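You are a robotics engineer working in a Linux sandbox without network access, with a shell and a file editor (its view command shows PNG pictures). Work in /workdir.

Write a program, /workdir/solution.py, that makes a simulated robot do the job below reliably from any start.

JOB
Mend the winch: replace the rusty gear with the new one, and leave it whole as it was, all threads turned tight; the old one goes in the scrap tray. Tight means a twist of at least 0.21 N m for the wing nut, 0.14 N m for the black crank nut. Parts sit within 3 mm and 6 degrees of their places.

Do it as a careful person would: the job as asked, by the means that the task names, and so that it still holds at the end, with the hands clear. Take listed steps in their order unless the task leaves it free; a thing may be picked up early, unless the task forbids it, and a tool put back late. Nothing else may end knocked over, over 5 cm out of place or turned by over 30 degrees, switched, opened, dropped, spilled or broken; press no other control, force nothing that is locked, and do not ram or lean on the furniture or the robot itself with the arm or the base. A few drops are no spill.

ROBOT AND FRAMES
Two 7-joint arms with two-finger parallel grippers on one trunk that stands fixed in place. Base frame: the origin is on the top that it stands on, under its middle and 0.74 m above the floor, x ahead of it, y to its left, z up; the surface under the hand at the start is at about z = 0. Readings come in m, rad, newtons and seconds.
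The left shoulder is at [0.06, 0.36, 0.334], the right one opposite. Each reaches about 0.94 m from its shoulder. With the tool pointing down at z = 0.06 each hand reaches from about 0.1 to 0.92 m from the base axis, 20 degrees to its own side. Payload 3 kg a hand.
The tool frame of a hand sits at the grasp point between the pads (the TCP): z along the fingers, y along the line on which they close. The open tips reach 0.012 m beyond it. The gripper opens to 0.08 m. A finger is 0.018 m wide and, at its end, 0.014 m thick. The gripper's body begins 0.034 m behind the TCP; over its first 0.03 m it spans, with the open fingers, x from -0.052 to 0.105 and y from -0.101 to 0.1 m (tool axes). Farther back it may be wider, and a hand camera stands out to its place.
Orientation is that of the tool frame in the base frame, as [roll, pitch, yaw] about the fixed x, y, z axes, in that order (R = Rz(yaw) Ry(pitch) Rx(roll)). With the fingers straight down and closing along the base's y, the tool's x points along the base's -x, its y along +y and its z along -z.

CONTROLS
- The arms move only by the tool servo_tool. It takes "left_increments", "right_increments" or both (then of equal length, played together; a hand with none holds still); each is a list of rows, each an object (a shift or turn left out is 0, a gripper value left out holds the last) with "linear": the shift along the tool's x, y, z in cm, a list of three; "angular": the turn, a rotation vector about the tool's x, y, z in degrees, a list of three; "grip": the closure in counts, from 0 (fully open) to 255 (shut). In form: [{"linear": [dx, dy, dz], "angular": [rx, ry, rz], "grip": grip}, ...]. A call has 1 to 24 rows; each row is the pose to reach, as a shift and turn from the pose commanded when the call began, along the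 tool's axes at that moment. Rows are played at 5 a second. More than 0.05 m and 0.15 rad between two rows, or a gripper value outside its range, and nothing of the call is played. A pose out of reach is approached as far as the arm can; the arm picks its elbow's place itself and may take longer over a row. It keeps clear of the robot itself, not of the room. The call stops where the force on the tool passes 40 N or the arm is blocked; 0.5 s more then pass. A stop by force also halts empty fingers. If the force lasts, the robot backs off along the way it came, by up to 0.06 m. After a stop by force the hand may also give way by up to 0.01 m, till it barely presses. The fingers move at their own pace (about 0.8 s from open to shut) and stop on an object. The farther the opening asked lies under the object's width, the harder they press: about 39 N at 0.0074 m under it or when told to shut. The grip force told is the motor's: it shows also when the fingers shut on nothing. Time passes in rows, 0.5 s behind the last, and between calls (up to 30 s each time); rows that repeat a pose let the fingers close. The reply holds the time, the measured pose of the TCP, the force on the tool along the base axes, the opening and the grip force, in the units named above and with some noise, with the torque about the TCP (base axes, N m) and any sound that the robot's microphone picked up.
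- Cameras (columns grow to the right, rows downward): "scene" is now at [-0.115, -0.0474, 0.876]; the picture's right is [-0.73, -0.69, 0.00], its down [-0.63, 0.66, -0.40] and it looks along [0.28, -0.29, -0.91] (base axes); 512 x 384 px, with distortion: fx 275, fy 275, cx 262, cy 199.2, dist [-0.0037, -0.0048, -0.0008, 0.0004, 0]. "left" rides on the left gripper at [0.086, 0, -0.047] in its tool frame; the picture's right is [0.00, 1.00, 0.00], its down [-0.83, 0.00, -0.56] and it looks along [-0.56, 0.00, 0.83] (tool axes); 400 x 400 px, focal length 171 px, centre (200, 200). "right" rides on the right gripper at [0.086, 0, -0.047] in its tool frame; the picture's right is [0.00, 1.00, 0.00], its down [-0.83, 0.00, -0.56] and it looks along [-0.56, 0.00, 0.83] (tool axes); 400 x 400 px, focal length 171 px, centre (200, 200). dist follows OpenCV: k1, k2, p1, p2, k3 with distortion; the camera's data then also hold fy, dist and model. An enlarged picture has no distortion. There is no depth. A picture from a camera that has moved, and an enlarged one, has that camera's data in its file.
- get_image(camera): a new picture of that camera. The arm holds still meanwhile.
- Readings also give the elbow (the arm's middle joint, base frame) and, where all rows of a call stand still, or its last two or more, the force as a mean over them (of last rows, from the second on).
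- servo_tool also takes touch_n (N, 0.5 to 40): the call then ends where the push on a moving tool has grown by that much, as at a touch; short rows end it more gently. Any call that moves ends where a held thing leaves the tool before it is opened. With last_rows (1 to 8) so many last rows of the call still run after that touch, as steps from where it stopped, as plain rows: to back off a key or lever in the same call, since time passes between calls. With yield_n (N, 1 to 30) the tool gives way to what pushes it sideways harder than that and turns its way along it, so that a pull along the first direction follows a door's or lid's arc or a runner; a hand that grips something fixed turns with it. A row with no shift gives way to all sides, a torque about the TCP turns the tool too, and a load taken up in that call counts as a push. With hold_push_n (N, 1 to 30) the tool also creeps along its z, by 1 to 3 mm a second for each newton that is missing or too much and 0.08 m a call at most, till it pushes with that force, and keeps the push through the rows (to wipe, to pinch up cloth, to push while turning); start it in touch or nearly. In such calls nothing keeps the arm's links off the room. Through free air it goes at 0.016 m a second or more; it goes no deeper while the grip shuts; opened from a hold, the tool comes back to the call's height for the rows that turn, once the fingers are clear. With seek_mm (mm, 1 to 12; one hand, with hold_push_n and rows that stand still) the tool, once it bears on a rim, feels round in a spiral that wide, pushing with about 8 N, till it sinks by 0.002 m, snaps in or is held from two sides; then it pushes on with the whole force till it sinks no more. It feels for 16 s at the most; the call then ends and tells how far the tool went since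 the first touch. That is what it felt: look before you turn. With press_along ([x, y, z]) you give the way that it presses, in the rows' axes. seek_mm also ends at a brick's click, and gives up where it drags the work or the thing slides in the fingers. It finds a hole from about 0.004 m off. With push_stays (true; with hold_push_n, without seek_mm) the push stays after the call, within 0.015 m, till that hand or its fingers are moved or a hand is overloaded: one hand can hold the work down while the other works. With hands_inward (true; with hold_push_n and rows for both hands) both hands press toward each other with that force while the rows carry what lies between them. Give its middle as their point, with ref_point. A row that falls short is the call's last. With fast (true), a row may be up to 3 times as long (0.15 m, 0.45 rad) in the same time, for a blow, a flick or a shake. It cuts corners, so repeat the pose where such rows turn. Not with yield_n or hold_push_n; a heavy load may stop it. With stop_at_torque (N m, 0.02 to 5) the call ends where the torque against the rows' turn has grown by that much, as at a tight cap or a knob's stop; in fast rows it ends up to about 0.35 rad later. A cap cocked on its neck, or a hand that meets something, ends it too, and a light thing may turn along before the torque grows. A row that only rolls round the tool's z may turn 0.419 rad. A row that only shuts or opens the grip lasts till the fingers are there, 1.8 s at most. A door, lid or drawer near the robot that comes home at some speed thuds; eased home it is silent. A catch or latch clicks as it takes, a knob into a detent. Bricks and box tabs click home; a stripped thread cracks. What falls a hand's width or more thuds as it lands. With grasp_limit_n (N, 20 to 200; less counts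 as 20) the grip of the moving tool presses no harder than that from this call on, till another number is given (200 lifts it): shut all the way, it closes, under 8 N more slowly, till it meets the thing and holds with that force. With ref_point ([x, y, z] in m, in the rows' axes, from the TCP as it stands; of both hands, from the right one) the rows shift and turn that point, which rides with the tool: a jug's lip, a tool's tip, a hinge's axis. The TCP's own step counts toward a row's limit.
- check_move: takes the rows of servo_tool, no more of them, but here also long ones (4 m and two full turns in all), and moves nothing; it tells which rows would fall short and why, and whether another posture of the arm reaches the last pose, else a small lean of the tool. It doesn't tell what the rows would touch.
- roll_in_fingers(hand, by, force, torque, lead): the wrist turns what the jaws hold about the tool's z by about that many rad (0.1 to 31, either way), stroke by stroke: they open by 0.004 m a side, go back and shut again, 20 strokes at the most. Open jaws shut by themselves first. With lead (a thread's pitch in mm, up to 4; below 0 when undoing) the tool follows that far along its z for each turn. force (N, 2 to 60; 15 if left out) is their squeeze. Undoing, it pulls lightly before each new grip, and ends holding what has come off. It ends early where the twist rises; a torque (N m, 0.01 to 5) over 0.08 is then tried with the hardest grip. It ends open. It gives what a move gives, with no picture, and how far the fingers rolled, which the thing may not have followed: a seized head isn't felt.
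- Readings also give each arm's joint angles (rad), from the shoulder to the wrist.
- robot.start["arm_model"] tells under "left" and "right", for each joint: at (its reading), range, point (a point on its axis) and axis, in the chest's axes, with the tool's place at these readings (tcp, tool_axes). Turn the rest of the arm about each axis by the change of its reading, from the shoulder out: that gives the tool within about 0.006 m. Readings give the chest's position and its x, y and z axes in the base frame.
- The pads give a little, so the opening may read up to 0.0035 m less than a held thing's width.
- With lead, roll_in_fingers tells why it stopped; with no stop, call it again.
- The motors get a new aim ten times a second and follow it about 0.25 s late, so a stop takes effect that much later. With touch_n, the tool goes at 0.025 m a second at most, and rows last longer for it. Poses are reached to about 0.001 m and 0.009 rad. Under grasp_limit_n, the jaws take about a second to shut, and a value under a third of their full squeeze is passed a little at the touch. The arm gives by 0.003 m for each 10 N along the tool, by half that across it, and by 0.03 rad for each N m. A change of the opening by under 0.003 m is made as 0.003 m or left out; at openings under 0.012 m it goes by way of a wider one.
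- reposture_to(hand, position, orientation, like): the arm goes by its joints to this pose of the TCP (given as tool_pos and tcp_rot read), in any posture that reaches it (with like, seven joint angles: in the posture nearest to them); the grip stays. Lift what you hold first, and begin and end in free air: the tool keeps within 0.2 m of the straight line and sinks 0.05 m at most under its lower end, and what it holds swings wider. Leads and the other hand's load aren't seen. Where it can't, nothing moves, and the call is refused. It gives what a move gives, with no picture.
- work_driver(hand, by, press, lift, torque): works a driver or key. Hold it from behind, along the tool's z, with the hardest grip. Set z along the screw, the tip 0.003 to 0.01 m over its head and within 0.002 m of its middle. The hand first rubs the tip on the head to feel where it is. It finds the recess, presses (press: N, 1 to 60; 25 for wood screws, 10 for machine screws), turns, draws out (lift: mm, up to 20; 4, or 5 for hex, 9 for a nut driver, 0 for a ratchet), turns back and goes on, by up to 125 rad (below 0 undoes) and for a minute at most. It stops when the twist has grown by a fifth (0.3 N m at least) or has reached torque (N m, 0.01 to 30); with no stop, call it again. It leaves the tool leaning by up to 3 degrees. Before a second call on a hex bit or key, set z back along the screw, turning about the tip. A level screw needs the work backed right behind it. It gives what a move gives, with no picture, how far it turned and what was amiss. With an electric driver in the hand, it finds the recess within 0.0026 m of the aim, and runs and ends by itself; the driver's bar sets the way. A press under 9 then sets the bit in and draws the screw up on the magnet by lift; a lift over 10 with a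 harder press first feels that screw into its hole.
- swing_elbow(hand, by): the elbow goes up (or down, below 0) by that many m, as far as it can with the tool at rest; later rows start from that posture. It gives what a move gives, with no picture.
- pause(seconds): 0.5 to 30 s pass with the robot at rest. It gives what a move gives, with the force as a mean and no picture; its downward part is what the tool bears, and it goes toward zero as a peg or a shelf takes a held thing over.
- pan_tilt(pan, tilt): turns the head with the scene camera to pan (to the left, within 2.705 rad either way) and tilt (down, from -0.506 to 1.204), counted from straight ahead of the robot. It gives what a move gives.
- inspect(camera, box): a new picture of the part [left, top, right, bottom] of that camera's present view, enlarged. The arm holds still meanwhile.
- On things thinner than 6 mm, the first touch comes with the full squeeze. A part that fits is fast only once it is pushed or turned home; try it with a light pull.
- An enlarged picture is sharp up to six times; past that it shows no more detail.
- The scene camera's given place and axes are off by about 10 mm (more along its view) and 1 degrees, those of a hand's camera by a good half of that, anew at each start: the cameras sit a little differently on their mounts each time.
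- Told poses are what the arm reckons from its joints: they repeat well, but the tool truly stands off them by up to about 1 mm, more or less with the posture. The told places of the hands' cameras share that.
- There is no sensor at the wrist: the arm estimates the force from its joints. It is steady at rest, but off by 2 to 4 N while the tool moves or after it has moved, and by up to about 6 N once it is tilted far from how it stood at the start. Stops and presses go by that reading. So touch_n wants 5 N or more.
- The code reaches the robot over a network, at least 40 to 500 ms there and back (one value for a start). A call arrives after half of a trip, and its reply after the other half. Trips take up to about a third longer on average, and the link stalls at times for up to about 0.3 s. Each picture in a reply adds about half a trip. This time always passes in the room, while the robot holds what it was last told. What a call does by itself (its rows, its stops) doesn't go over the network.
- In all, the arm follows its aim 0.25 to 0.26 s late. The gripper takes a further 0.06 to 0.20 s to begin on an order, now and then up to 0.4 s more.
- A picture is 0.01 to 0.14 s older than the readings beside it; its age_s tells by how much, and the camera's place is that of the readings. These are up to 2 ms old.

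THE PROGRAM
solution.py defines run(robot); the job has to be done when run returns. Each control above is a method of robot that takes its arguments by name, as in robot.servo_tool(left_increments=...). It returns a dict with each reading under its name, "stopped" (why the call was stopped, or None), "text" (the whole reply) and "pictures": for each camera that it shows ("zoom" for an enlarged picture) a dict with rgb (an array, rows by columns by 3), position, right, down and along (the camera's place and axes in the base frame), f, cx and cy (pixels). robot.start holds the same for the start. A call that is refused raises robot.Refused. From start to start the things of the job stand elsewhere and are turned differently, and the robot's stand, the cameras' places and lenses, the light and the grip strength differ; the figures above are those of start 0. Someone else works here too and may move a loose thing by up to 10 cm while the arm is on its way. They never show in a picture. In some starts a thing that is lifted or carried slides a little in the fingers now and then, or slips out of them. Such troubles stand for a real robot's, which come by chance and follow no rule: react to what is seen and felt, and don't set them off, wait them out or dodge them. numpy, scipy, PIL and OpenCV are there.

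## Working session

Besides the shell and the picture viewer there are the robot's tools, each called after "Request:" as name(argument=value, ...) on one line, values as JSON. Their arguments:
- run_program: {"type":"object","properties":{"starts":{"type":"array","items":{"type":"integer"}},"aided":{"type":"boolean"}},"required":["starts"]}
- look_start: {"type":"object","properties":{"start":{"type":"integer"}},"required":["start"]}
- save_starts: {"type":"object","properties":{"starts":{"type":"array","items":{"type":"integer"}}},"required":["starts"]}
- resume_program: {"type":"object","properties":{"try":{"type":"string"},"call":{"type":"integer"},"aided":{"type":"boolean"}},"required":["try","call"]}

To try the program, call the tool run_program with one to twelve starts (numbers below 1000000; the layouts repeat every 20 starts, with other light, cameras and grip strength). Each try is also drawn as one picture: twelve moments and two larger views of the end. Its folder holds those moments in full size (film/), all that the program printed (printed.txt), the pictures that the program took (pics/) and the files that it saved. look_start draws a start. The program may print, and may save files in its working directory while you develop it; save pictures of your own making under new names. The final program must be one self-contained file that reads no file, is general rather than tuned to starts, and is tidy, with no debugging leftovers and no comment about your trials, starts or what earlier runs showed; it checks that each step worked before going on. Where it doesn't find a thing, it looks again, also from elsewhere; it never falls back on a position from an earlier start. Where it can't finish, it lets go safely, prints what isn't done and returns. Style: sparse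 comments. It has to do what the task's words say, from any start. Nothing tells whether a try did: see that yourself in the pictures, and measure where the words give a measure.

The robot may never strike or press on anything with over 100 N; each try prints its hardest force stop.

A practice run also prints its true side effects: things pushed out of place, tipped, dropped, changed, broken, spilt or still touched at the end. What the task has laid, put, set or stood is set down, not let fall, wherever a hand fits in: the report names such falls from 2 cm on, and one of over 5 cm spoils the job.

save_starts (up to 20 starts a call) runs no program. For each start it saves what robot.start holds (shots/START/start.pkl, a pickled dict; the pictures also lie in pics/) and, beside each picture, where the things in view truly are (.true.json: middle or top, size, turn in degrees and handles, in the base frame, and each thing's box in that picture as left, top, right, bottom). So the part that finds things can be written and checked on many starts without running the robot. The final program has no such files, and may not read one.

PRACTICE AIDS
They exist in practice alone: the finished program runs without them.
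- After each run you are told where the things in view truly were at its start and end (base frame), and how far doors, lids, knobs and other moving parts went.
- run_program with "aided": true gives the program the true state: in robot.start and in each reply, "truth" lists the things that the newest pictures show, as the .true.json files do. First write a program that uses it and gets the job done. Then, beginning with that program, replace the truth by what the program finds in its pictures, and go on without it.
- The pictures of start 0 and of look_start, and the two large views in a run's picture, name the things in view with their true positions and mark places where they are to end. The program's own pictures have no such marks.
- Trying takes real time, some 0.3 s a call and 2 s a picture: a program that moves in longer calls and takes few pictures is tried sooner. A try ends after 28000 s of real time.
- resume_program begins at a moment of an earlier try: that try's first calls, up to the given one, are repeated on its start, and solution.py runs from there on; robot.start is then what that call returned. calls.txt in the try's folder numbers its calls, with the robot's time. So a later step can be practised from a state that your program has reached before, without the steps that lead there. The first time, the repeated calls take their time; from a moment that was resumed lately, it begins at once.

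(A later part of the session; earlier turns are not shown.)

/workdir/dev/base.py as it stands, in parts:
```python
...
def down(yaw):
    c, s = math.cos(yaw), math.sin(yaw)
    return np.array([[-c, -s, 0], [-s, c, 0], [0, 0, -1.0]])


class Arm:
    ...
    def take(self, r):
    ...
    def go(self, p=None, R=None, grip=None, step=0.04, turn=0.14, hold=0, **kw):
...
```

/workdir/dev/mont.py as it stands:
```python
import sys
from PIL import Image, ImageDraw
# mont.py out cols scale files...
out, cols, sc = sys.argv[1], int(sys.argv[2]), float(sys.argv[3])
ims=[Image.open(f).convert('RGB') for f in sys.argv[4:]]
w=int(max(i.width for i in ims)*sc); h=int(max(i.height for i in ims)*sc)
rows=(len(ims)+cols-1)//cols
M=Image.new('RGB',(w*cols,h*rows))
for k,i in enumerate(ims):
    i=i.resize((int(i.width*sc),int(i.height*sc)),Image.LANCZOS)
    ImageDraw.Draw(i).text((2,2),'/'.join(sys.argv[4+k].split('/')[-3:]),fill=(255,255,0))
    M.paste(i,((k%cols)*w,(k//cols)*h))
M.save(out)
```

View /tmp/a.png

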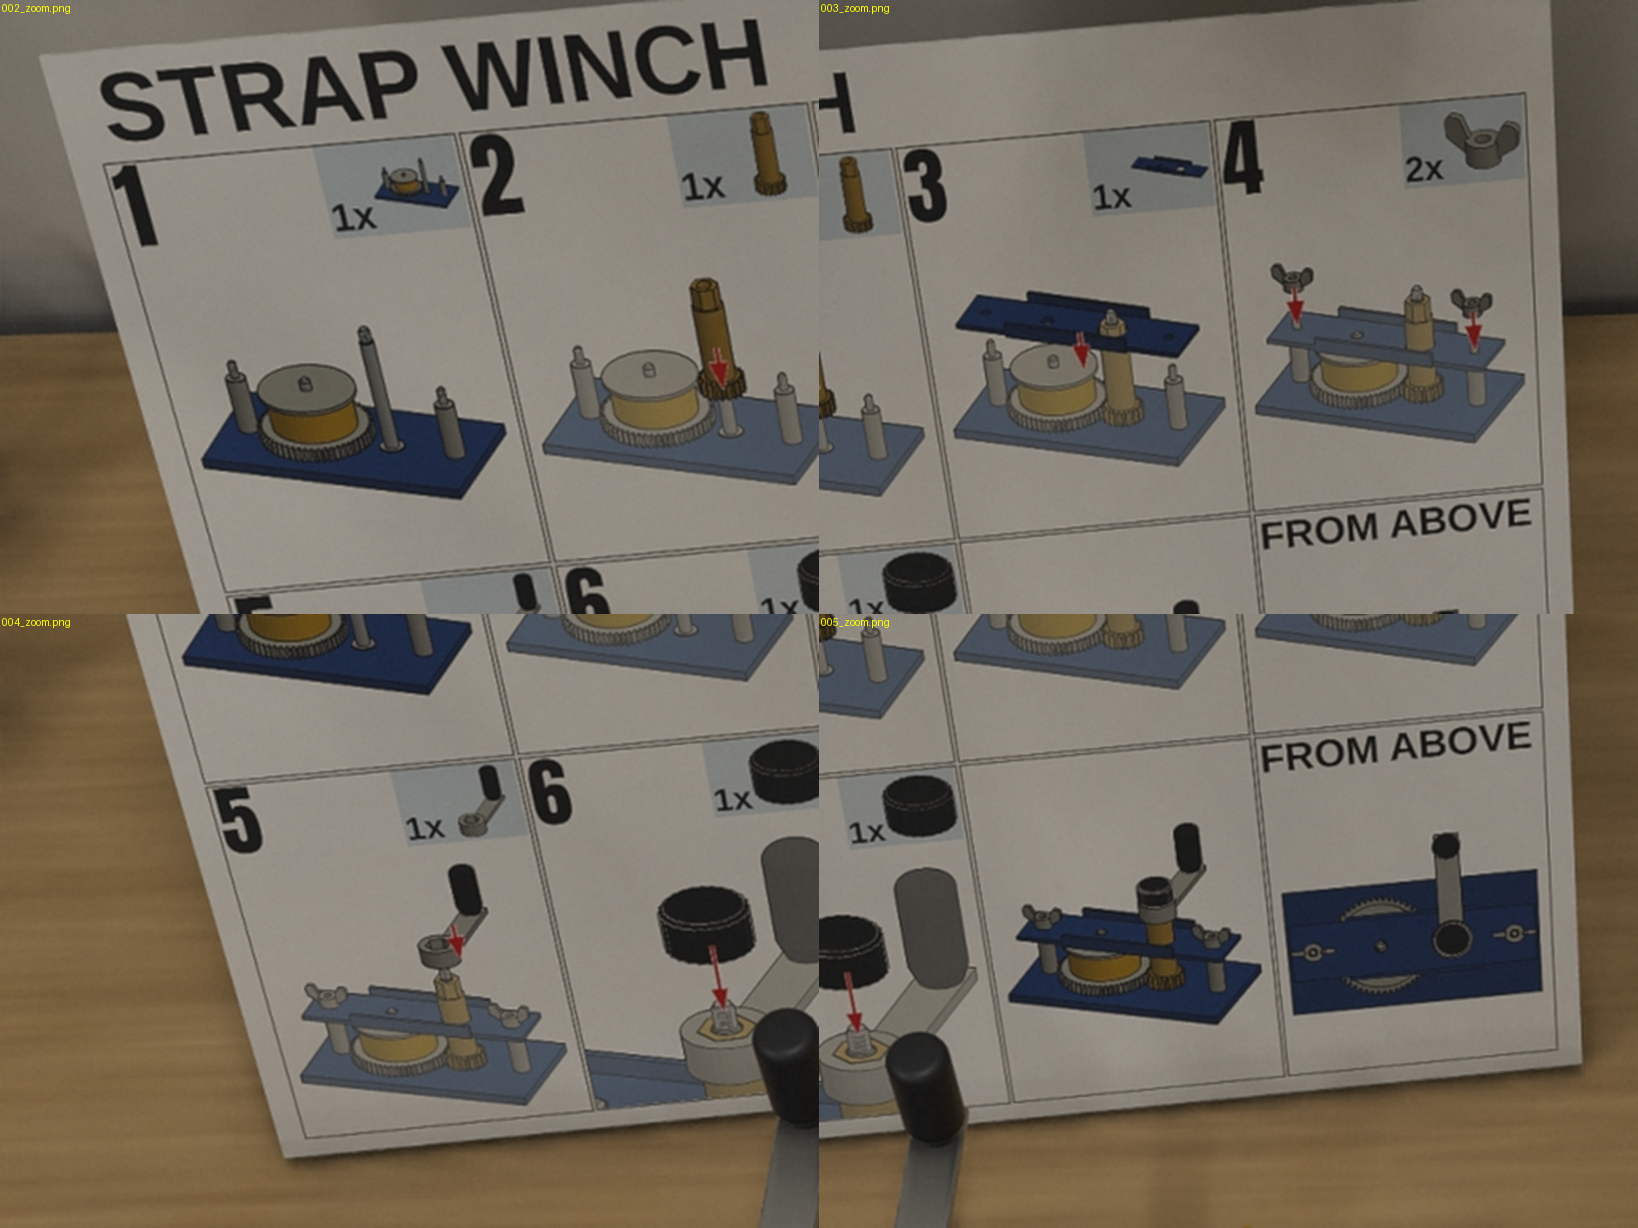

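View /tmp/b.png

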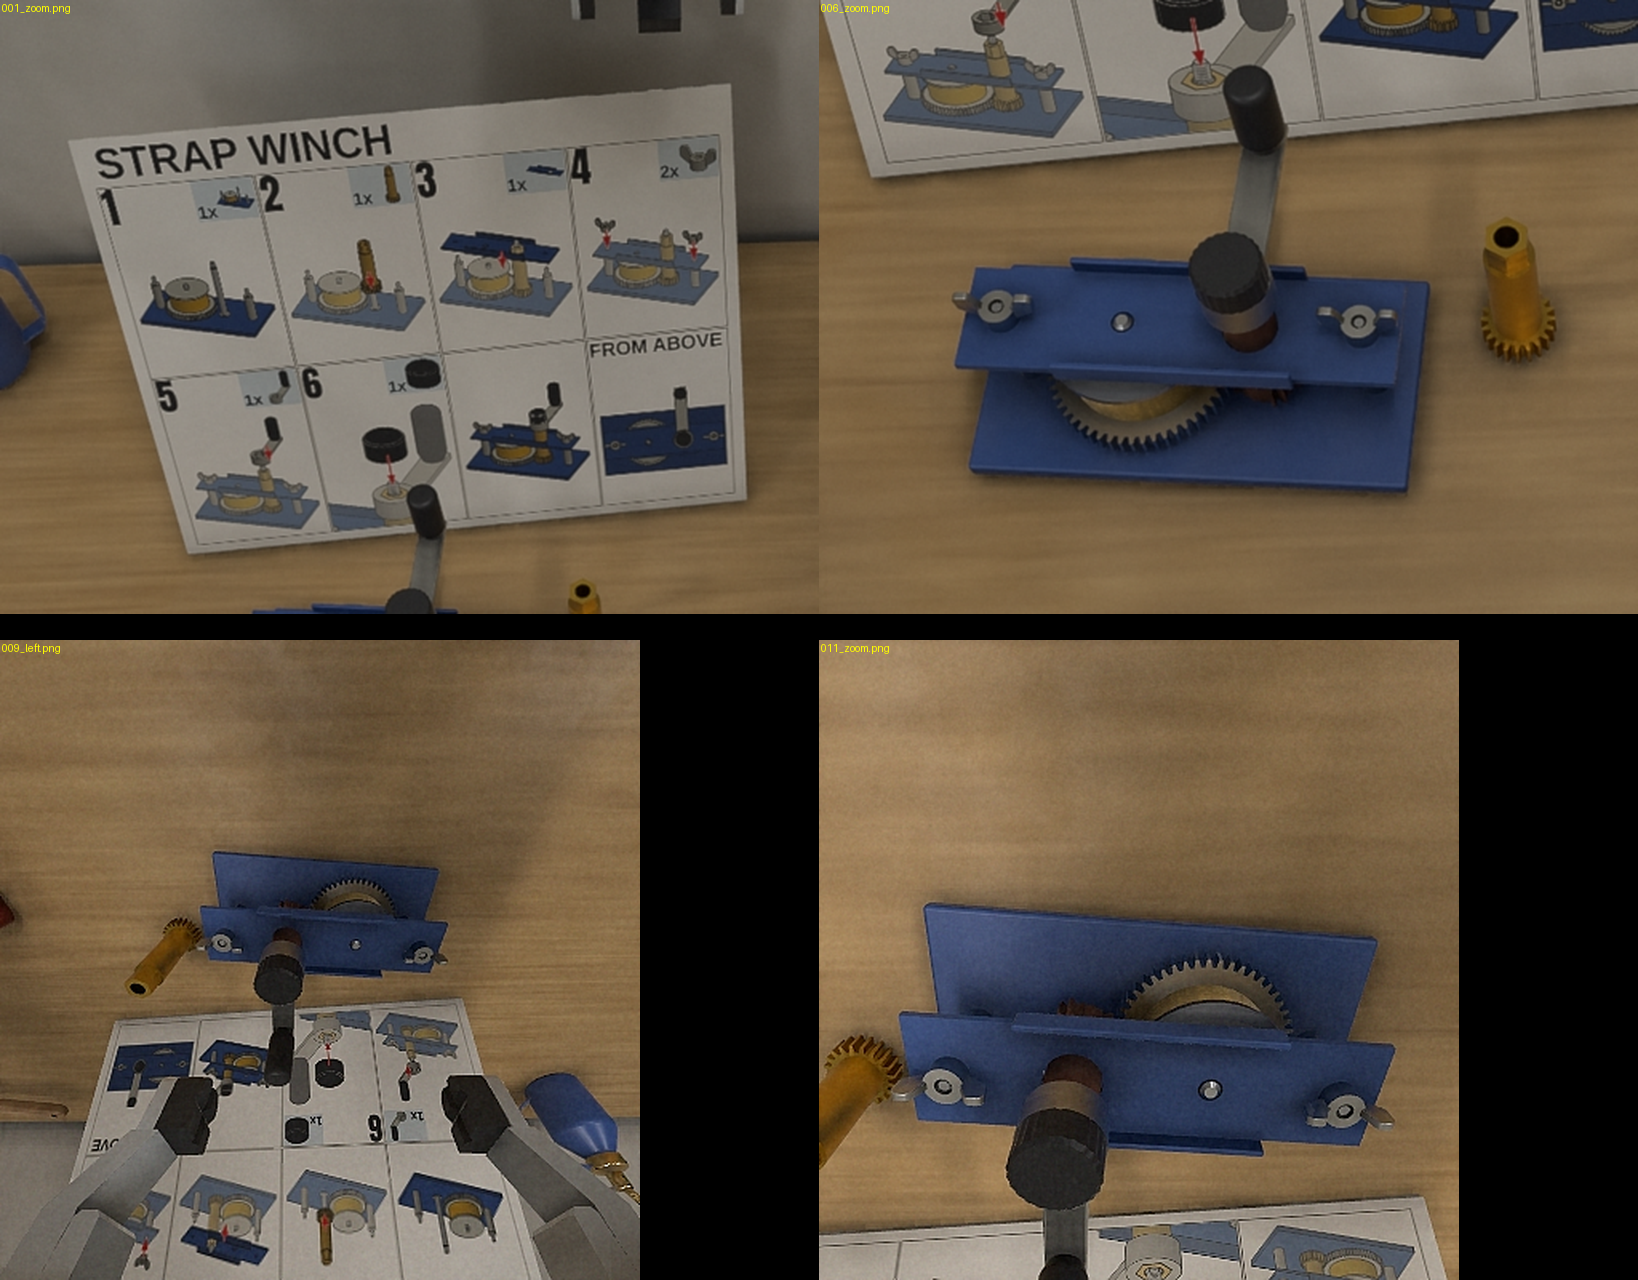

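```bash
cd /workdir; python3 -c "
import pickle, numpy as np
from scipy.spatial.transform import Rotation as Rot
np.set_printoptions(precision=4,suppress=True,linewidth=200)
for i in range(20):
    d=pickle.load(open(f'shots/{i}/start.pkl','rb'))
    s=d['pictures']['scene']
    print(i,'scene',s['position'],s['f'],s['cx'],s['cy'],s.get('dist'),s.get('model'),s['rgb'].shape)
    for h in ['left','right']:
        p=d['pictures'][h]; R=Rot.from_euler('xyz',d[h+'_tcp_rot']).as_matrix()
        print('   ',h,R.T@(p['position']-d[h+'_tool_pos']),R.T@p['along'],p['f'],p['cx'],p['cy'],p.get('dist'),p['rgb'].shape, d['arm_model'][h]['point'][0])
"
cat dev/base.py > solution.py; cat >> solution.py <<'EOF'

def zoom_at(robot, arm, P, mag):
    Rc = arm.mR @ np.array([[0, 1, 0], [-0.8277, 0, -0.5612], [-0.5612, 0, 0.8277]]).T
    c = Rc.T @ (np.array(P) - arm.mp - arm.mR @ np.array([0.086, 0, -0.047]))
    u, v = 200 + 170.7 * c[0] / c[2], 200 + 170.7 * c[1] / c[2]
    h = 200 / mag
    u, v = np.clip(u, h, 400 - h), np.clip(v, h, 400 - h)
    return robot.inspect(camera=arm.side, box=[int(u - h), int(v - h), int(u + h), int(v + h)])

def run(robot):
    T = {t['name']: t for t in robot.start['truth']}
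    A = Arm(robot, 'right')
    w = np.array(T['winch frame']['centre'])
    yaw = math.radians(T['winch frame']['yaw'])
    ex = np.array([math.cos(yaw), math.sin(yaw), 0])
    nut = w + 0.029 * ex
    A.go([0.4, -0.05, 0.32], down(0))
    zoom_at(robot, A, A.mp + A.mR @ np.array([0, 0.045, 0]), 5)
    A.go(grip=255, hold=4)
    zoom_at(robot, A, A.mp, 5)
    A.go(grip=128, hold=4)
    zoom_at(robot, A, A.mp, 3)
    print(A.w)
    A.go([nut[0], nut[1], 0.2], down(0), grip=0)
    for y in [0, 90, 170, -60]:
        r = A.go([nut[0], nut[1], 0.17], down(math.radians(y)))
        print(y, r['stopped'], r['right_joint angles'], A.mp, [v for k, v in r.items() if 'allow' in k])
        zoom_at(robot, A, w, 1.5)
        zoom_at(robot, A, nut + [0, 0, 0.04], 4)
        zoom_at(robot, A, w - 0.076 * ex + [0, 0, 0.01], 6)
EOF
```

```text
0 scene [-0.115  -0.0474  0.876 ] 275.0 262.0 199.2 [-0.0037 -0.0048 -0.0008  0.0004  0.    ] radial (384, 512, 3)
    left [ 0.0851  0.0004 -0.0473] [-0.5615 -0.0001  0.8275] 170.7 200.0 200.0 None (400, 400, 3) [0.06, 0.36, 0.0]
    right [ 0.0855  0.0005 -0.0471] [-0.5611  0.0001  0.8277] 170.7 200.0 200.0 None (400, 400, 3) [0.06, -0.36, 0.0]
1 scene [-0.1032 -0.04    0.8793] 279.1 262.0 199.2 [-0.0037 -0.0048 -0.0008  0.0004  0.    ] radial (384, 512, 3)
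    left [ 0.0869 -0.0004 -0.0475] [-0.5621 -0.0002  0.8271] 170.7 200.0 200.0 None (400, 400, 3) [0.06, 0.36, 0.0]
    right [ 0.0858 -0.0007 -0.0475] [-0.5621 -0.0024  0.827 ] 170.7 200.0 200.0 None (400, 400, 3) [0.06, -0.36, 0.0]
2 scene [-0.1144 -0.0623  0.8864] 264.8 262.0 199.2 [-0.0037 -0.0048 -0.0008  0.0004  0.    ] radial (384, 512, 3)
    left [ 0.0858  0.0012 -0.0475] [-0.5629  0.0013  0.8264] 170.7 200.0 200.0 None (400, 400, 3) [0.06, 0.36, 0.0]
    right [ 0.0862  0.0006 -0.0471] [-0.5635  0.0006  0.8261] 170.7 200.0 200.0 None (400, 400, 3) [0.06, -0.36, 0.0]
3 scene [-0.0952  0.009   0.876 ] 222.0 262.0 199.2 [-0.0037 -0.0048 -0.0008  0.0004  0.    ] radial (384, 512, 3)
    left [ 0.0864 -0.0008 -0.0475] [-0.5618  0.0009  0.8273] 170.7 200.0 200.0 None (400, 400, 3) [0.06, 0.36, 0.0]
    right [ 0.0856 -0.0007 -0.0474] [-0.562   0.0009  0.8272] 170.7 200.0 200.0 None (400, 400, 3) [0.06, -0.36, 0.0]
4 scene [-0.0854 -0.0052  0.884 ] 222.3 262.0 199.2 [-0.0037 -0.0048 -0.0008  0.0004  0.    ] radial (384, 512, 3)
    left [ 0.087   0.0002 -0.0472] [-0.5615 -0.0008  0.8274] 170.7 200.0 200.0 None (400, 400, 3) [0.06, 0.36, 0.0]
    right [ 0.0864  0.0003 -0.0472] [-0.5619 -0.0011  0.8272] 170.7 200.0 200.0 None (400, 400, 3) [0.06, -0.36, 0.0]
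5 scene [-0.0897 -0.0017  0.8801] 249.1 262.0 199.2 [-0.0037 -0.0048 -0.0008  0.0004  0.    ] radial (384, 512, 3)
    left [ 0.085  -0.0002 -0.0475] [-0.5611  0.0006  0.8277] 170.7 200.0 200.0 None (400, 400, 3) [0.06, 0.36, 0.0]
    right [ 0.0852 -0.0001 -0.0475] [-0.5612  0.0002  0.8277] 170.7 200.0 200.0 None (400, 400, 3) [0.06, -0.36, 0.0]
6 scene [-0.1053 -0.0464  0.8813] 218.8 262.0 199.2 [-0.0037 -0.0048 -0.0008  0.0004  0.    ] radial (384, 512, 3)
    left [ 0.0863 -0.001  -0.0475] [-0.5621  0.0001  0.827 ] 170.7 200.0 200.0 None (400, 400, 3) [0.06, 0.36, 0.0]
    right [ 0.0858 -0.0006 -0.0471] [-0.5618  0.0004  0.8274] 170.7 200.0 200.0 None (400, 400, 3) [0.06, -0.36, 0.0]
7 scene [-0.0923 -0.0088  0.8783] 245.9 262.0 199.2 [-0.0037 -0.0048 -0.0008  0.0004  0.    ] radial (384, 512, 3)
    left [ 0.087   0.0001 -0.0472] [-0.5624 -0.0002  0.8269] 170.7 200.0 200.0 None (400, 400, 3) [0.06, 0.36, 0.0]
    right [ 0.0862 -0.0002 -0.0474] [-0.5618 -0.0016  0.8272] 170.7 200.0 200.0 None (400, 400, 3) [0.06, -0.36, 0.0]
8 scene [-0.0938 -0.0351  0.8842] 208.0 262.0 199.2 [-0.0037 -0.0048 -0.0008  0.0004  0.    ] radial (384, 512, 3)
    left [ 0.0873 -0.     -0.0471] [-0.5622 -0.0001  0.827 ] 170.7 200.0 200.0 None (400, 400, 3) [0.06, 0.36, 0.0]
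    right [ 0.0863 -0.     -0.0472] [-0.5624 -0.0002  0.8269] 170.7 200.0 200.0 None (400, 400, 3) [0.06, -0.36, 0.0]
9 scene [-0.1008 -0.0147  0.8729] 259.3 262.0 199.2 [-0.0037 -0.0048 -0.0008  0.0004  0.    ] radial (384, 512, 3)
    left [ 0.086  -0.0012 -0.0472] [-0.5616 -0.0004  0.8273] 170.7 200.0 200.0 None (400, 400, 3) [0.06, 0.36, 0.0]
    right [ 0.0857 -0.0005 -0.0471] [-0.5621 -0.0022  0.827 ] 170.7 200.0 200.0 None (400, 400, 3) [0.06, -0.36, 0.0]
10 scene [-0.0942 -0.0154  0.8777] 214.2 262.0 199.2 [-0.0037 -0.0048 -0.0008  0.0004  0.    ] radial (384, 512, 3)
    left [ 0.0866  0.0006 -0.0472] [-0.5615  0.0005  0.8274] 170.7 200.0 200.0 None (400, 400, 3) [0.06, 0.36, 0.0]
    right [ 0.0862 -0.0001 -0.0474] [-0.5621  0.0012  0.8272] 170.7 200.0 200.0 None (400, 400, 3) [0.06, -0.36, 0.0]
11 scene [-0.086  -0.008   0.8837] 229.2 262.0 199.2 [-0.0037 -0.0048 -0.0008  0.0004  0.    ] radial (384, 512, 3)
    left [ 0.0852  0.0005 -0.0476] [-0.5614  0.0011  0.8275] 170.7 200.0 200.0 None (400, 400, 3) [0.06, 0.36, 0.0]
    right [ 0.0858  0.0006 -0.0478] [-0.5601  0.0001  0.8283] 170.7 200.0 200.0 None (400, 400, 3) [0.06, -0.36, 0.0]
12 scene [-0.09   -0.0179  0.8816] 208.3 262.0 199.2 [-0.0037 -0.0048 -0.0008  0.0004  0.    ] radial (384, 512, 3)
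    left [ 0.0862 -0.0013 -0.0473] [-0.5641  0.0003  0.8258] 170.7 200.0 200.0 None (400, 400, 3) [0.06, 0.36, 0.0]
    right [ 0.0853 -0.0009 -0.0471] [-0.564  -0.001   0.8258] 170.7 200.0 200.0 None (400, 400, 3) [0.06, -0.36, 0.0]
13 scene [-0.0971 -0.0049  0.8743] 250.4 262.0 199.2 [-0.0037 -0.0048 -0.0008  0.0004  0.    ] radial (384, 512, 3)
    left [ 0.0858 -0.0009 -0.0474] [-0.5635  0.0007  0.8261] 170.7 200.0 200.0 None (400, 400, 3) [0.06, 0.36, 0.0]
    right [ 0.0857 -0.0005 -0.0475] [-0.5627  0.0009  0.8267] 170.7 200.0 200.0 None (400, 400, 3) [0.06, -0.36, 0.0]
14 scene [-0.0947  0.0056  0.8761] 235.7 262.0 199.2 [-0.0037 -0.0048 -0.0008  0.0004  0.    ] radial (384, 512, 3)
    left [ 0.0861 -0.0012 -0.0476] [-0.5624 -0.0003  0.8269] 170.7 200.0 200.0 None (400, 400, 3) [0.06, 0.36, 0.0]
    right [ 0.0858 -0.0006 -0.0474] [-0.5631 -0.0011  0.8264] 170.7 200.0 200.0 None (400, 400, 3) [0.06, -0.36, 0.0]
15 scene [-0.1001 -0.036   0.8797] 277.0 262.0 199.2 [-0.0037 -0.0048 -0.0008  0.0004  0.    ] radial (384, 512, 3)
    left [ 0.0855  0.001  -0.047 ] [-0.5628  0.0021  0.8266] 170.7 200.0 200.0 None (400, 400, 3) [0.06, 0.36, 0.0]
    right [ 0.0861  0.0002 -0.0476] [-0.5619  0.0028  0.8271] 170.7 200.0 200.0 None (400, 400, 3) [0.06, -0.36, 0.0]
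16 scene [-0.09    0.0072  0.88  ] 238.0 262.0 199.2 [-0.0037 -0.0048 -0.0008  0.0004  0.    ] radial (384, 512, 3)
    left [ 0.0849  0.0012 -0.0473] [-0.5631 -0.0027  0.8265] 170.7 200.0 200.0 None (400, 400, 3) [0.06, 0.36, 0.0]
    right [ 0.0856  0.0006 -0.0472] [-0.5626 -0.0027  0.8268] 170.7 200.0 200.0 None (400, 400, 3) [0.06, -0.36, 0.0]
17 scene [-0.1007  0.0185  0.8736] 219.4 262.0 199.2 [-0.0037 -0.0048 -0.0008  0.0004  0.    ] radial (384, 512, 3)
    left [ 0.0852 -0.0013 -0.0472] [-0.5616  0.0007  0.8275] 170.7 200.0 200.0 None (400, 400, 3) [0.06, 0.36, 0.0]
    right [ 0.0853 -0.0005 -0.0471] [-0.5623  0.0005  0.8269] 170.7 200.0 200.0 None (400, 400, 3) [0.06, -0.36, 0.0]
18 scene [-0.1191 -0.0551  0.8742] 254.6 262.0 199.2 [-0.0037 -0.0048 -0.0008  0.0004  0.    ] radial (384, 512, 3)
    left [ 0.0854 -0.0012 -0.0472] [-0.5598  0.      0.8286] 170.7 200.0 200.0 None (400, 400, 3) [0.06, 0.36, 0.0]
    right [ 0.0853 -0.0007 -0.0476] [-0.5609  0.0006  0.8279] 170.7 200.0 200.0 None (400, 400, 3) [0.06, -0.36, 0.0]
19 scene [-0.1024 -0.0304  0.8751] 247.4 262.0 199.2 [-0.0037 -0.0048 -0.0008  0.0004  0.    ] radial (384, 512, 3)
    left [ 0.0868  0.0008 -0.0472] [-0.5625  0.0004  0.8267] 170.7 200.0 200.0 None (400, 400, 3) [0.06, 0.36, 0.0]
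    right [ 0.0865 -0.0001 -0.0474] [-0.563   0.0014  0.8265] 170.7 200.0 200.0 None (400, 400, 3) [0.06, -0.36, 0.0]
```

Request:
run_program(starts=[5], aided=true)

```text
start 5: the program ran to its end; ended at 25 s after 23 calls; force stops 0; side effects: none; picture: runs/004_start5/film.png
truly, at the start (base frame, m): winch frame middle [0.337, 0.196, 0.055], turned -95.0 degrees; new gear middle [0.358, 0.058, 0.044], turned 88.0 degrees; winch cover plate middle [0.337, 0.196, 0.06], turned -95.0 degrees; winch crank middle [0.37, 0.164, 0.106], turned -95.0 degrees; wing nut middle [0.343, 0.272, 0.067], turned -95.0 degrees; wing nut middle [0.331, 0.12, 0.067], turned -95.0 degrees; black crank nut middle [0.334, 0.167, 0.108], turned -95.0 degrees; rusty gear middle [0.335, 0.167, 0.056], turned -95.0 degrees; winch scrap top [0.291, -0.176, 0.004], turned -85.0 degrees; leaflet middle [0.557, 0.156, 0.133], turned -86.0 degrees; oil can middle [0.63, 0.58, 0.093], turned -75.0 degrees; wire brush middle [0.62, -0.32, 0.02], turned -98.0 degrees
truly, at the end (base frame, m): winch frame middle [0.337, 0.196, 0.055], turned -95.0 degrees; new gear middle [0.358, 0.058, 0.044], turned 88.0 degrees; winch cover plate middle [0.337, 0.196, 0.06], turned -95.0 degrees; winch crank middle [0.37, 0.164, 0.106], turned -95.0 degrees; wing nut middle [0.343, 0.272, 0.067], turned -95.0 degrees; wing nut middle [0.331, 0.12, 0.067], turned -95.0 degrees; black crank nut middle [0.334, 0.167, 0.108], turned -95.0 degrees; rusty gear middle [0.335, 0.167, 0.056], turned -95.0 degrees; winch scrap top [0.291, -0.176, 0.004], turned -85.0 degrees; leaflet middle [0.557, 0.156, 0.133], turned -86.0 degrees; scrap tray middle [0.291, -0.176, 0.018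], turned -85.0 degrees; oil can middle [0.63, 0.58, 0.093], turned -75.0 degrees
0.04
0 None [0.775, 0.365, 0.326, 2.046, -0.168, 0.756, 1.204] [0.3346 0.1669 0.1704] [[1.047, -5.411]]
90 None [0.543, 0.408, 0.571, 2.04, -0.318, 0.775, -0.267] [0.3342 0.1672 0.1701] [[2.618, -3.84]]
170 None [0.323, 0.49, 0.806, 2.028, -0.485, 0.82, -1.559] [0.3341 0.167  0.1704] [[4.014, -2.443]]
-60 None [0.054, 0.733, 1.14, 1.993, -0.829, 0.977, -3.627] [0.3349 0.1672 0.1701] [[6.283, -0.175]]
```

```bash
cd /workdir/runs/004_start5/pics; ls *zoom.png; python3 /workdir/dev/mont.py /tmp/a.png 3 1.5 $(ls *zoom.png | head -9);  python3 /workdir/dev/mont.py /tmp/b.png 3 1.5 $(ls *zoom.png | tail -6)
```

```text
002_zoom.png
005_zoom.png
007_zoom.png
011_zoom.png
012_zoom.png
013_zoom.png
016_zoom.png
017_zoom.png
018_zoom.png
020_zoom.png
021_zoom.png
022_zoom.png
025_zoom.png
026_zoom.png
027_zoom.png
```

View /tmp/a.png

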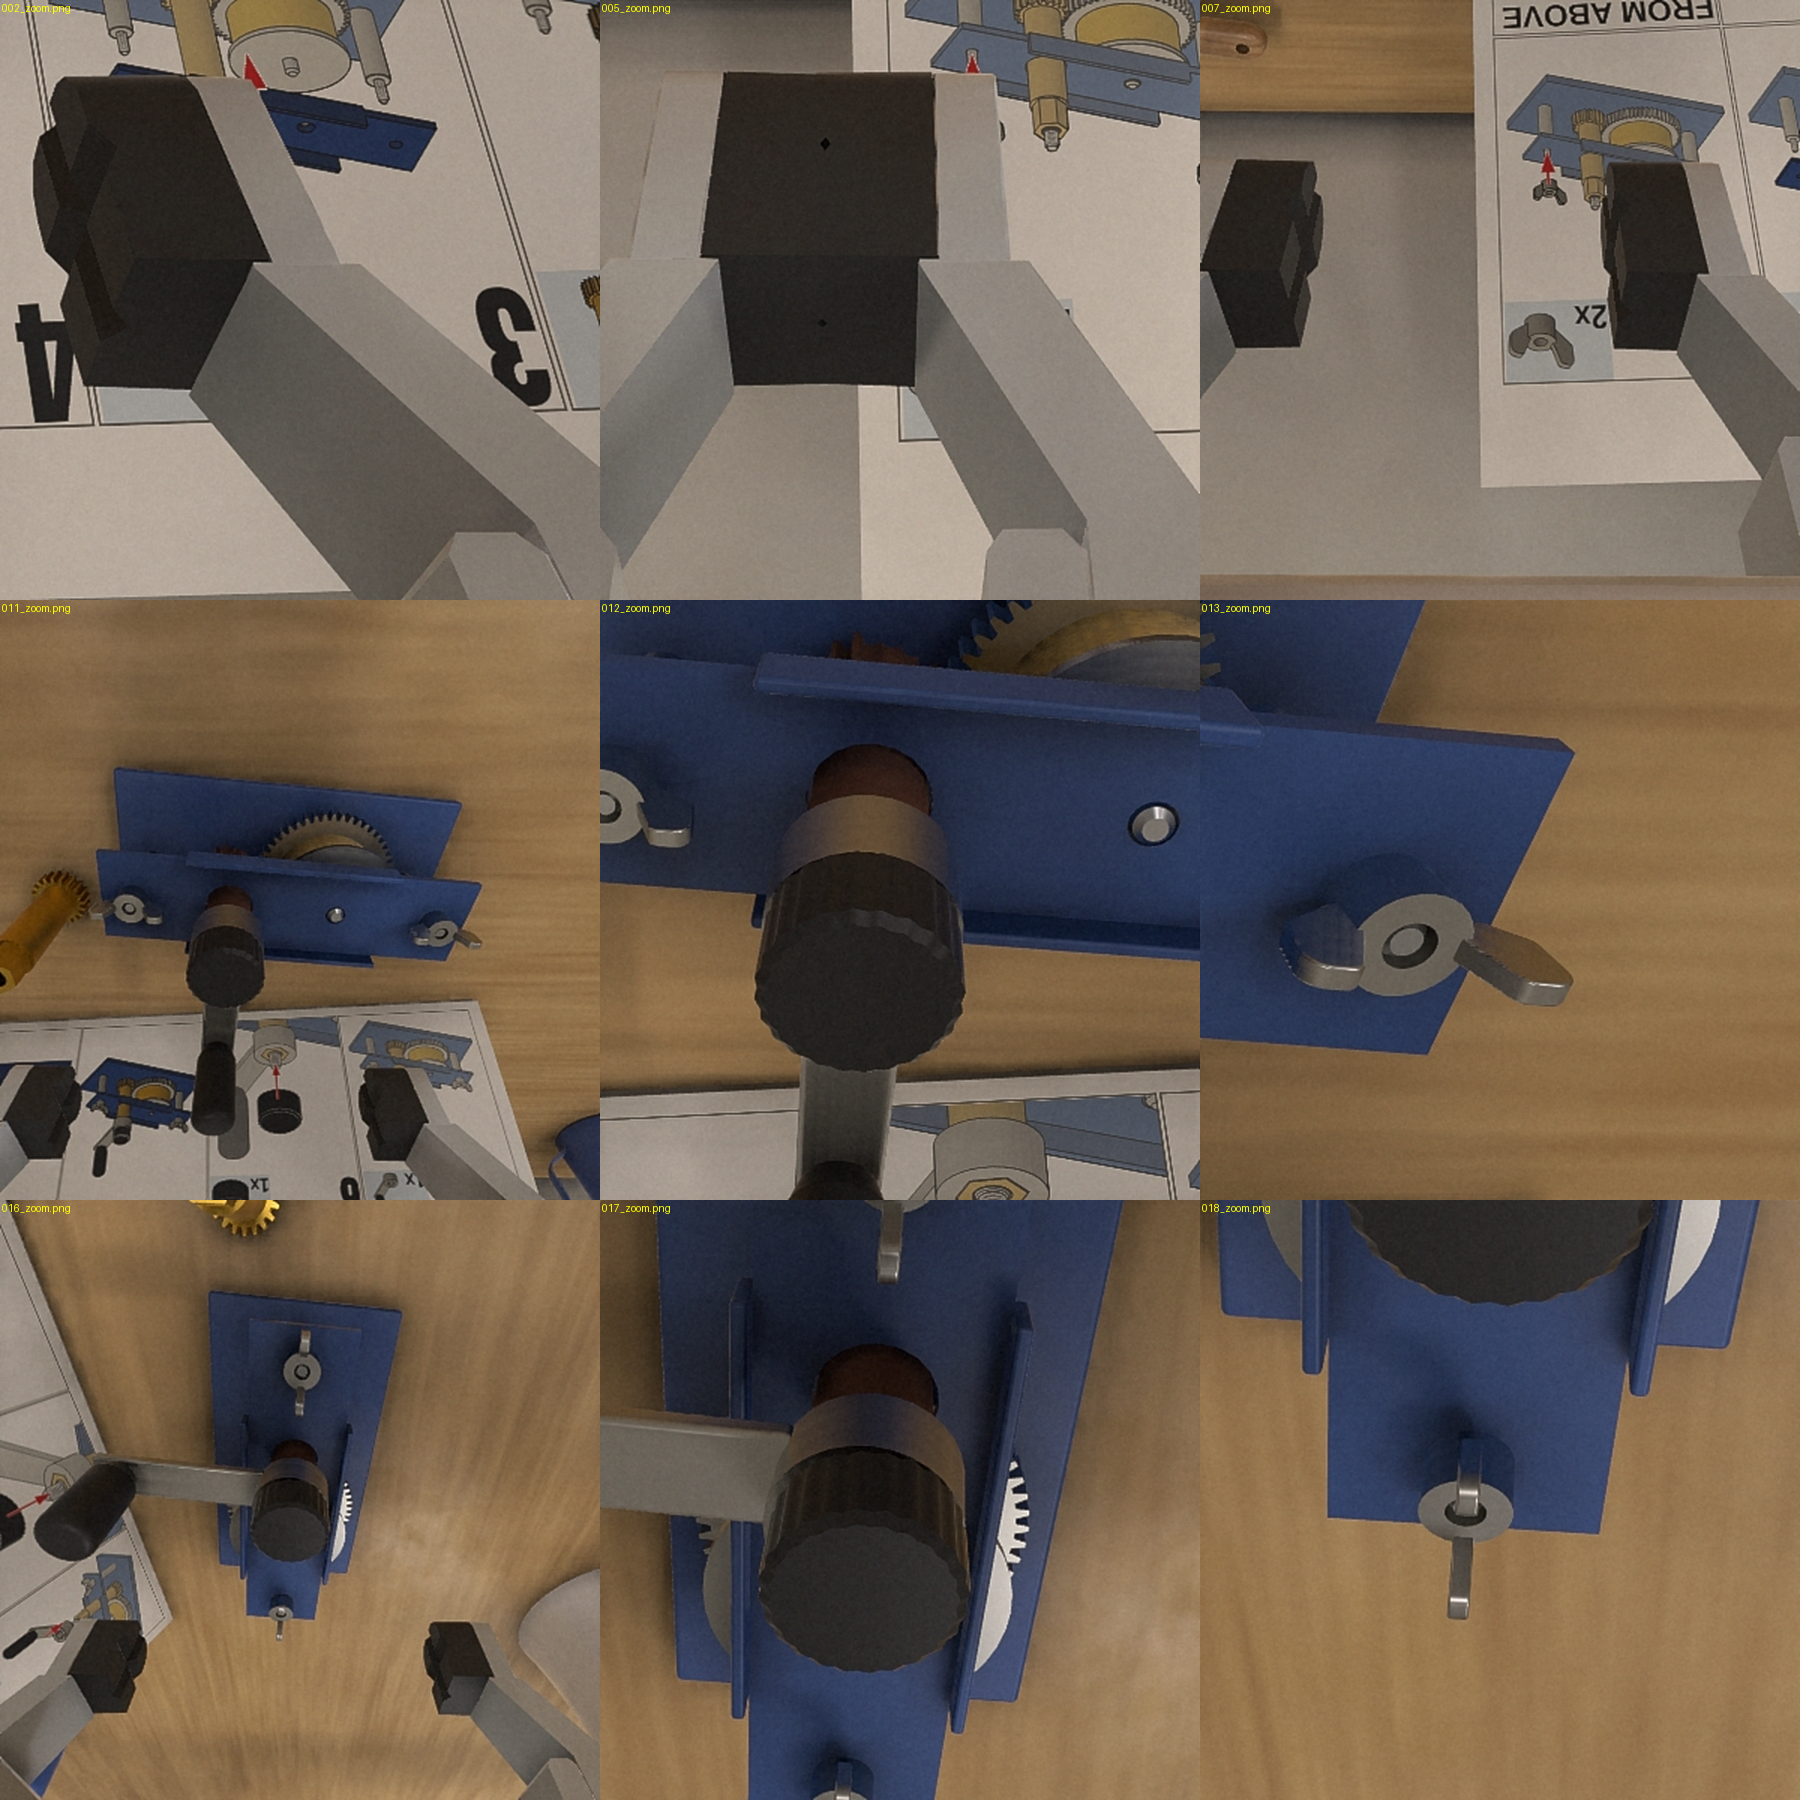

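View /tmp/b.png

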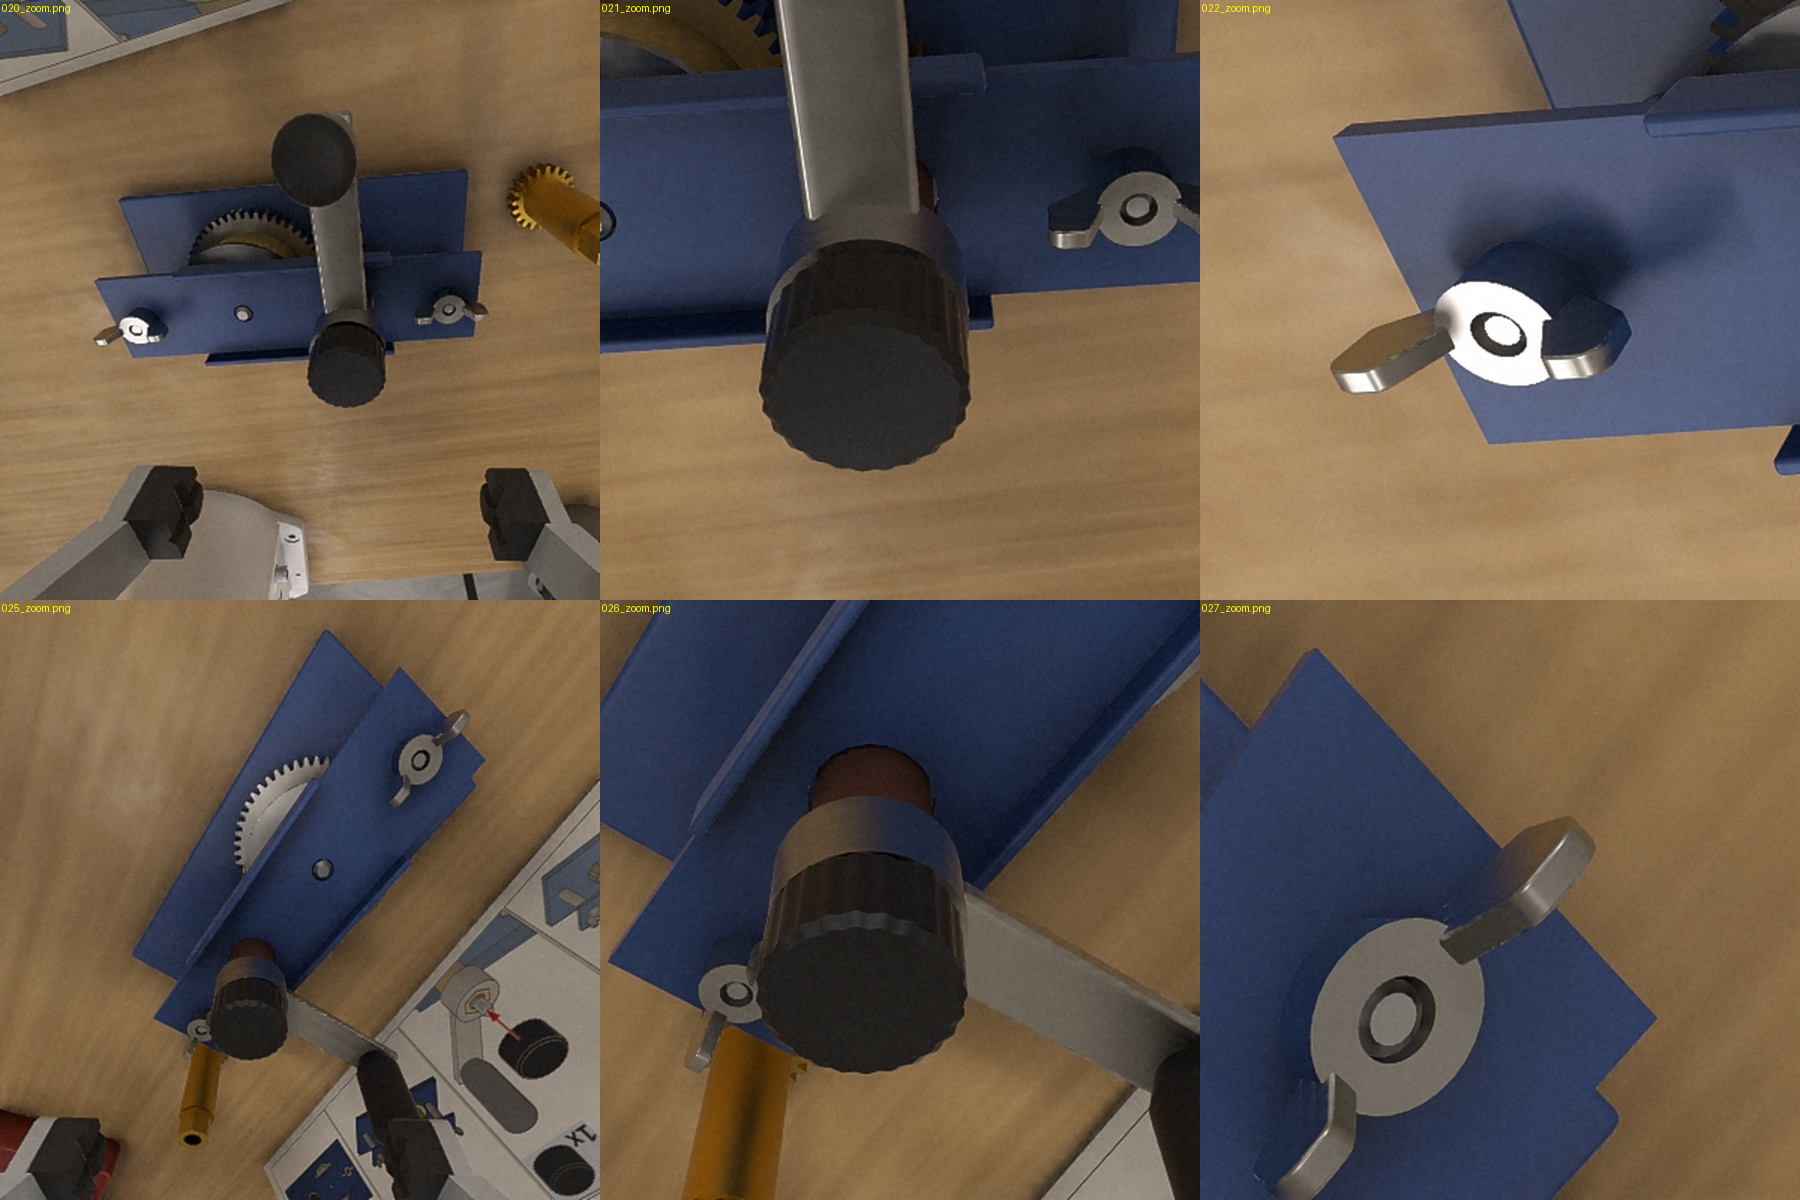

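```bash
cd /workdir; cat >> dev/base.py <<'EOF'


def zoom_at(robot, arm, P, mag):
    Rc = arm.mR @ np.array([[0, 1, 0], [-0.8277, 0, -0.5612], [-0.5612, 0, 0.8277]]).T
    c = Rc.T @ (np.array(P) - arm.mp - arm.mR @ np.array([0.086, 0, -0.047]))
    u, v = 200 + 170.7 * c[0] / c[2], 200 + 170.7 * c[1] / c[2]
    h = 200 / mag
    u, v = np.clip(u, h, 400 - h), np.clip(v, h, 400 - h)
    return robot.inspect(camera=arm.side, box=[int(u - h), int(v - h), int(u + h), int(v + h)])


def say(tag, A, r):
    A.take(r)
    known = ('left', 'right', 'chest', 'head', 'clock')
    extra = [l for l in r['text'].split('\n') if not l.startswith(known)]
    print(tag, 't', r.get('clock'), 'p', np.round(A.mp * 1000, 1), 'yaw', round(math.degrees(math.atan2(-A.mR[1, 0], -A.mR[0, 0])), 1), 'f', A.f, 'tq', A.t, 'w', A.w, 'g', r.get(A.side + '_grasp_force'), 'stop', r['stopped'], extra)
    return r


def sync(A, r):
    A.take(r)
    A.p, A.R = A.mp.copy(), A.mR.copy()


def tr(r, *names):
    for t in r.get('truth', []):
        if any(n in t['name'] for n in names):
            print('     ', t['name'], t.get('centre'), t['yaw'], t.get('tilt'), t.get('foot_top_z'))
EOF
cat dev/base.py > solution.py; cat >> solution.py <<'EOF'

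def run(robot):
    T = {t['name']: t for t in robot.start['truth']}
    A = Arm(robot, 'right')
    w = np.array(T['winch frame']['centre'])
    yaw = math.radians(T['winch frame']['yaw'])
    ex = np.array([math.cos(yaw), math.sin(yaw), 0])
    nut = w + 0.029 * ex
    y0 = yaw + math.pi / 2
    A.go([0.4, -0.05, 0.32], down(0))
    A.go([nut[0], nut[1], 0.17], down(y0), grip=100)
    say('down', A, A.go([nut[0], nut[1], 0.1135], step=0.02, hold=1))
    zoom_at(robot, A, A.mp, 3)
    say('grip', A, A.go(grip=255, hold=3))
    zoom_at(robot, A, A.mp, 3)
    for k in range(3):
        r = robot.roll_in_fingers(hand='right', by=-31, force=30, lead=-1.0)
        say('roll', A, r)
        sync(A, r)
        tr(zoom_at(robot, A, A.mp, 3), 'black', 'frame', 'crank')
        if A.w < 0.032: break
    say('up', A, A.go(A.p + [0, 0, 0.03], step=0.01))
    tr(zoom_at(robot, A, A.mp - [0, 0, 0.02], 3), 'black', 'frame', 'crank')
EOF
```

```text
(no output)
```

Request:
run_program(starts=[5], aided=true)

```text
start 5: the program ran to its end; ended at 195 s after 14 calls; force stops 0; side effects: winch nut is still touched; picture: runs/005_start5/film.png
truly, at the start (base frame, m): winch frame middle [0.337, 0.196, 0.055], turned -95.0 degrees; new gear middle [0.358, 0.058, 0.044], turned 88.0 degrees; winch cover plate middle [0.337, 0.196, 0.06], turned -95.0 degrees; winch crank middle [0.37, 0.164, 0.106], turned -95.0 degrees; wing nut middle [0.343, 0.272, 0.067], turned -95.0 degrees; wing nut middle [0.331, 0.12, 0.067], turned -95.0 degrees; black crank nut middle [0.334, 0.167, 0.108], turned -95.0 degrees; rusty gear middle [0.335, 0.167, 0.056], turned -95.0 degrees; winch scrap top [0.291, -0.176, 0.004], turned -85.0 degrees; leaflet middle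 [0.557, 0.156, 0.133], turned -86.0 degrees; oil can middle [0.63, 0.58, 0.093], turned -75.0 degrees; wire brush middle [0.62, -0.32, 0.02], turned -98.0 degrees
truly, at the end (base frame, m): winch frame middle [0.337, 0.196, 0.055], turned -95.0 degrees; new gear middle [0.358, 0.058, 0.044], turned 88.0 degrees; winch cover plate middle [0.337, 0.196, 0.06], turned -95.0 degrees; winch crank middle [0.37, 0.164, 0.105], turned -94.0 degrees; wing nut middle [0.343, 0.272, 0.067], turned -95.0 degrees; wing nut middle [0.331, 0.12, 0.067], turned -95.0 degrees; black crank nut middle [0.334, 0.167, 0.15], turned 16.0 degrees; rusty gear middle [0.334, 0.167, 0.056], turned -94.0 degrees; winch scrap top [0.291, -0.176, 0.004], turned -85.0 degrees; leaflet middle [0.557, 0.156, 0.133], turned -86.0 degrees; scrap tray middle [0.291, -0.176, 0.018], turned -85.0 degrees; oil can middle [0.63, 0.58, 0.093], turned -75.0 degrees
down t 6.9 p [334.6 166.5 113.6] yaw -4.7 f [ 0.3 -0.8  0.9] tq [-0.06 -0.06  0.05] w 0.049 g 0.0 stop None []
grip t 9.1 p [334.6 167.  113.9] yaw -4.7 f [0.5 1.3 1.6] tq [-0.03 -0.14  0.03] w 0.0292 g 39.9 stop None []
roll t 71.8 p [334.6 167.1 117.1] yaw -74.5 f [ 0.5 -1.9 -1.1] tq [ 0.07 -0.1  -0.24] w 0.0454 g 0.1 stop None ['fingers rolled: -14.504', 'strokes: 6']
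      winch frame [0.337, 0.196, 0.055] -95.0 0 [0.0, 0.11]
      winch crank [0.37, 0.165, 0.105] -94.0 4 [0.078, 0.133]
      black crank nut [0.334, 0.167, 0.111] 16.0 0 [0.103, 0.119]
roll t 133.9 p [334.6 167.3 119.6] yaw -74.0 f [ 0.  -1.   0.2] tq [ 0.06 -0.11 -0.06] w 0.0454 g 0.1 stop None ['fingers rolled: -12.566', 'strokes: 5']
      winch frame [0.337, 0.196, 0.055] -95.0 0 [0.0, 0.11]
      winch crank [0.37, 0.165, 0.105] -94.0 4 [0.078, 0.133]
      black crank nut [0.334, 0.167, 0.113] 17.0 0 [0.105, 0.121]
roll t 193.7 p [334.1 167.  126.9] yaw -74.1 f [ 0.1 -1.  -0.3] tq [ 0.1  -0.06 -0.17] w 0.0294 g 27.1 stop it has come off its thread and is still held ['fingers rolled: -12.566', 'strokes: 5', 'stopped: it has come off its thread and is still held']
      winch frame [0.337, 0.196, 0.055] -95.0 0 [0.0, 0.11]
      winch crank [0.37, 0.164, 0.105] -94.0 4 [0.078, 0.133]
      black crank nut [0.334, 0.167, 0.121] 16.0 1 [0.112, 0.129]
up t 195.1 p [334.3 166.8 156.6] yaw -74.1 f [ 1.6 -0.2 -1.6] tq [-0.06 -0.09 -0.22] w 0.0292 g 39.3 stop None []
      winch frame [0.337, 0.196, 0.055] -95.0 0 [0.0, 0.11]
      winch crank [0.37, 0.164, 0.105] -94.0 4 [0.078, 0.133]
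      black crank nut [0.334, 0.167, 0.15] 16.0 1 [0.142, 0.159]
```

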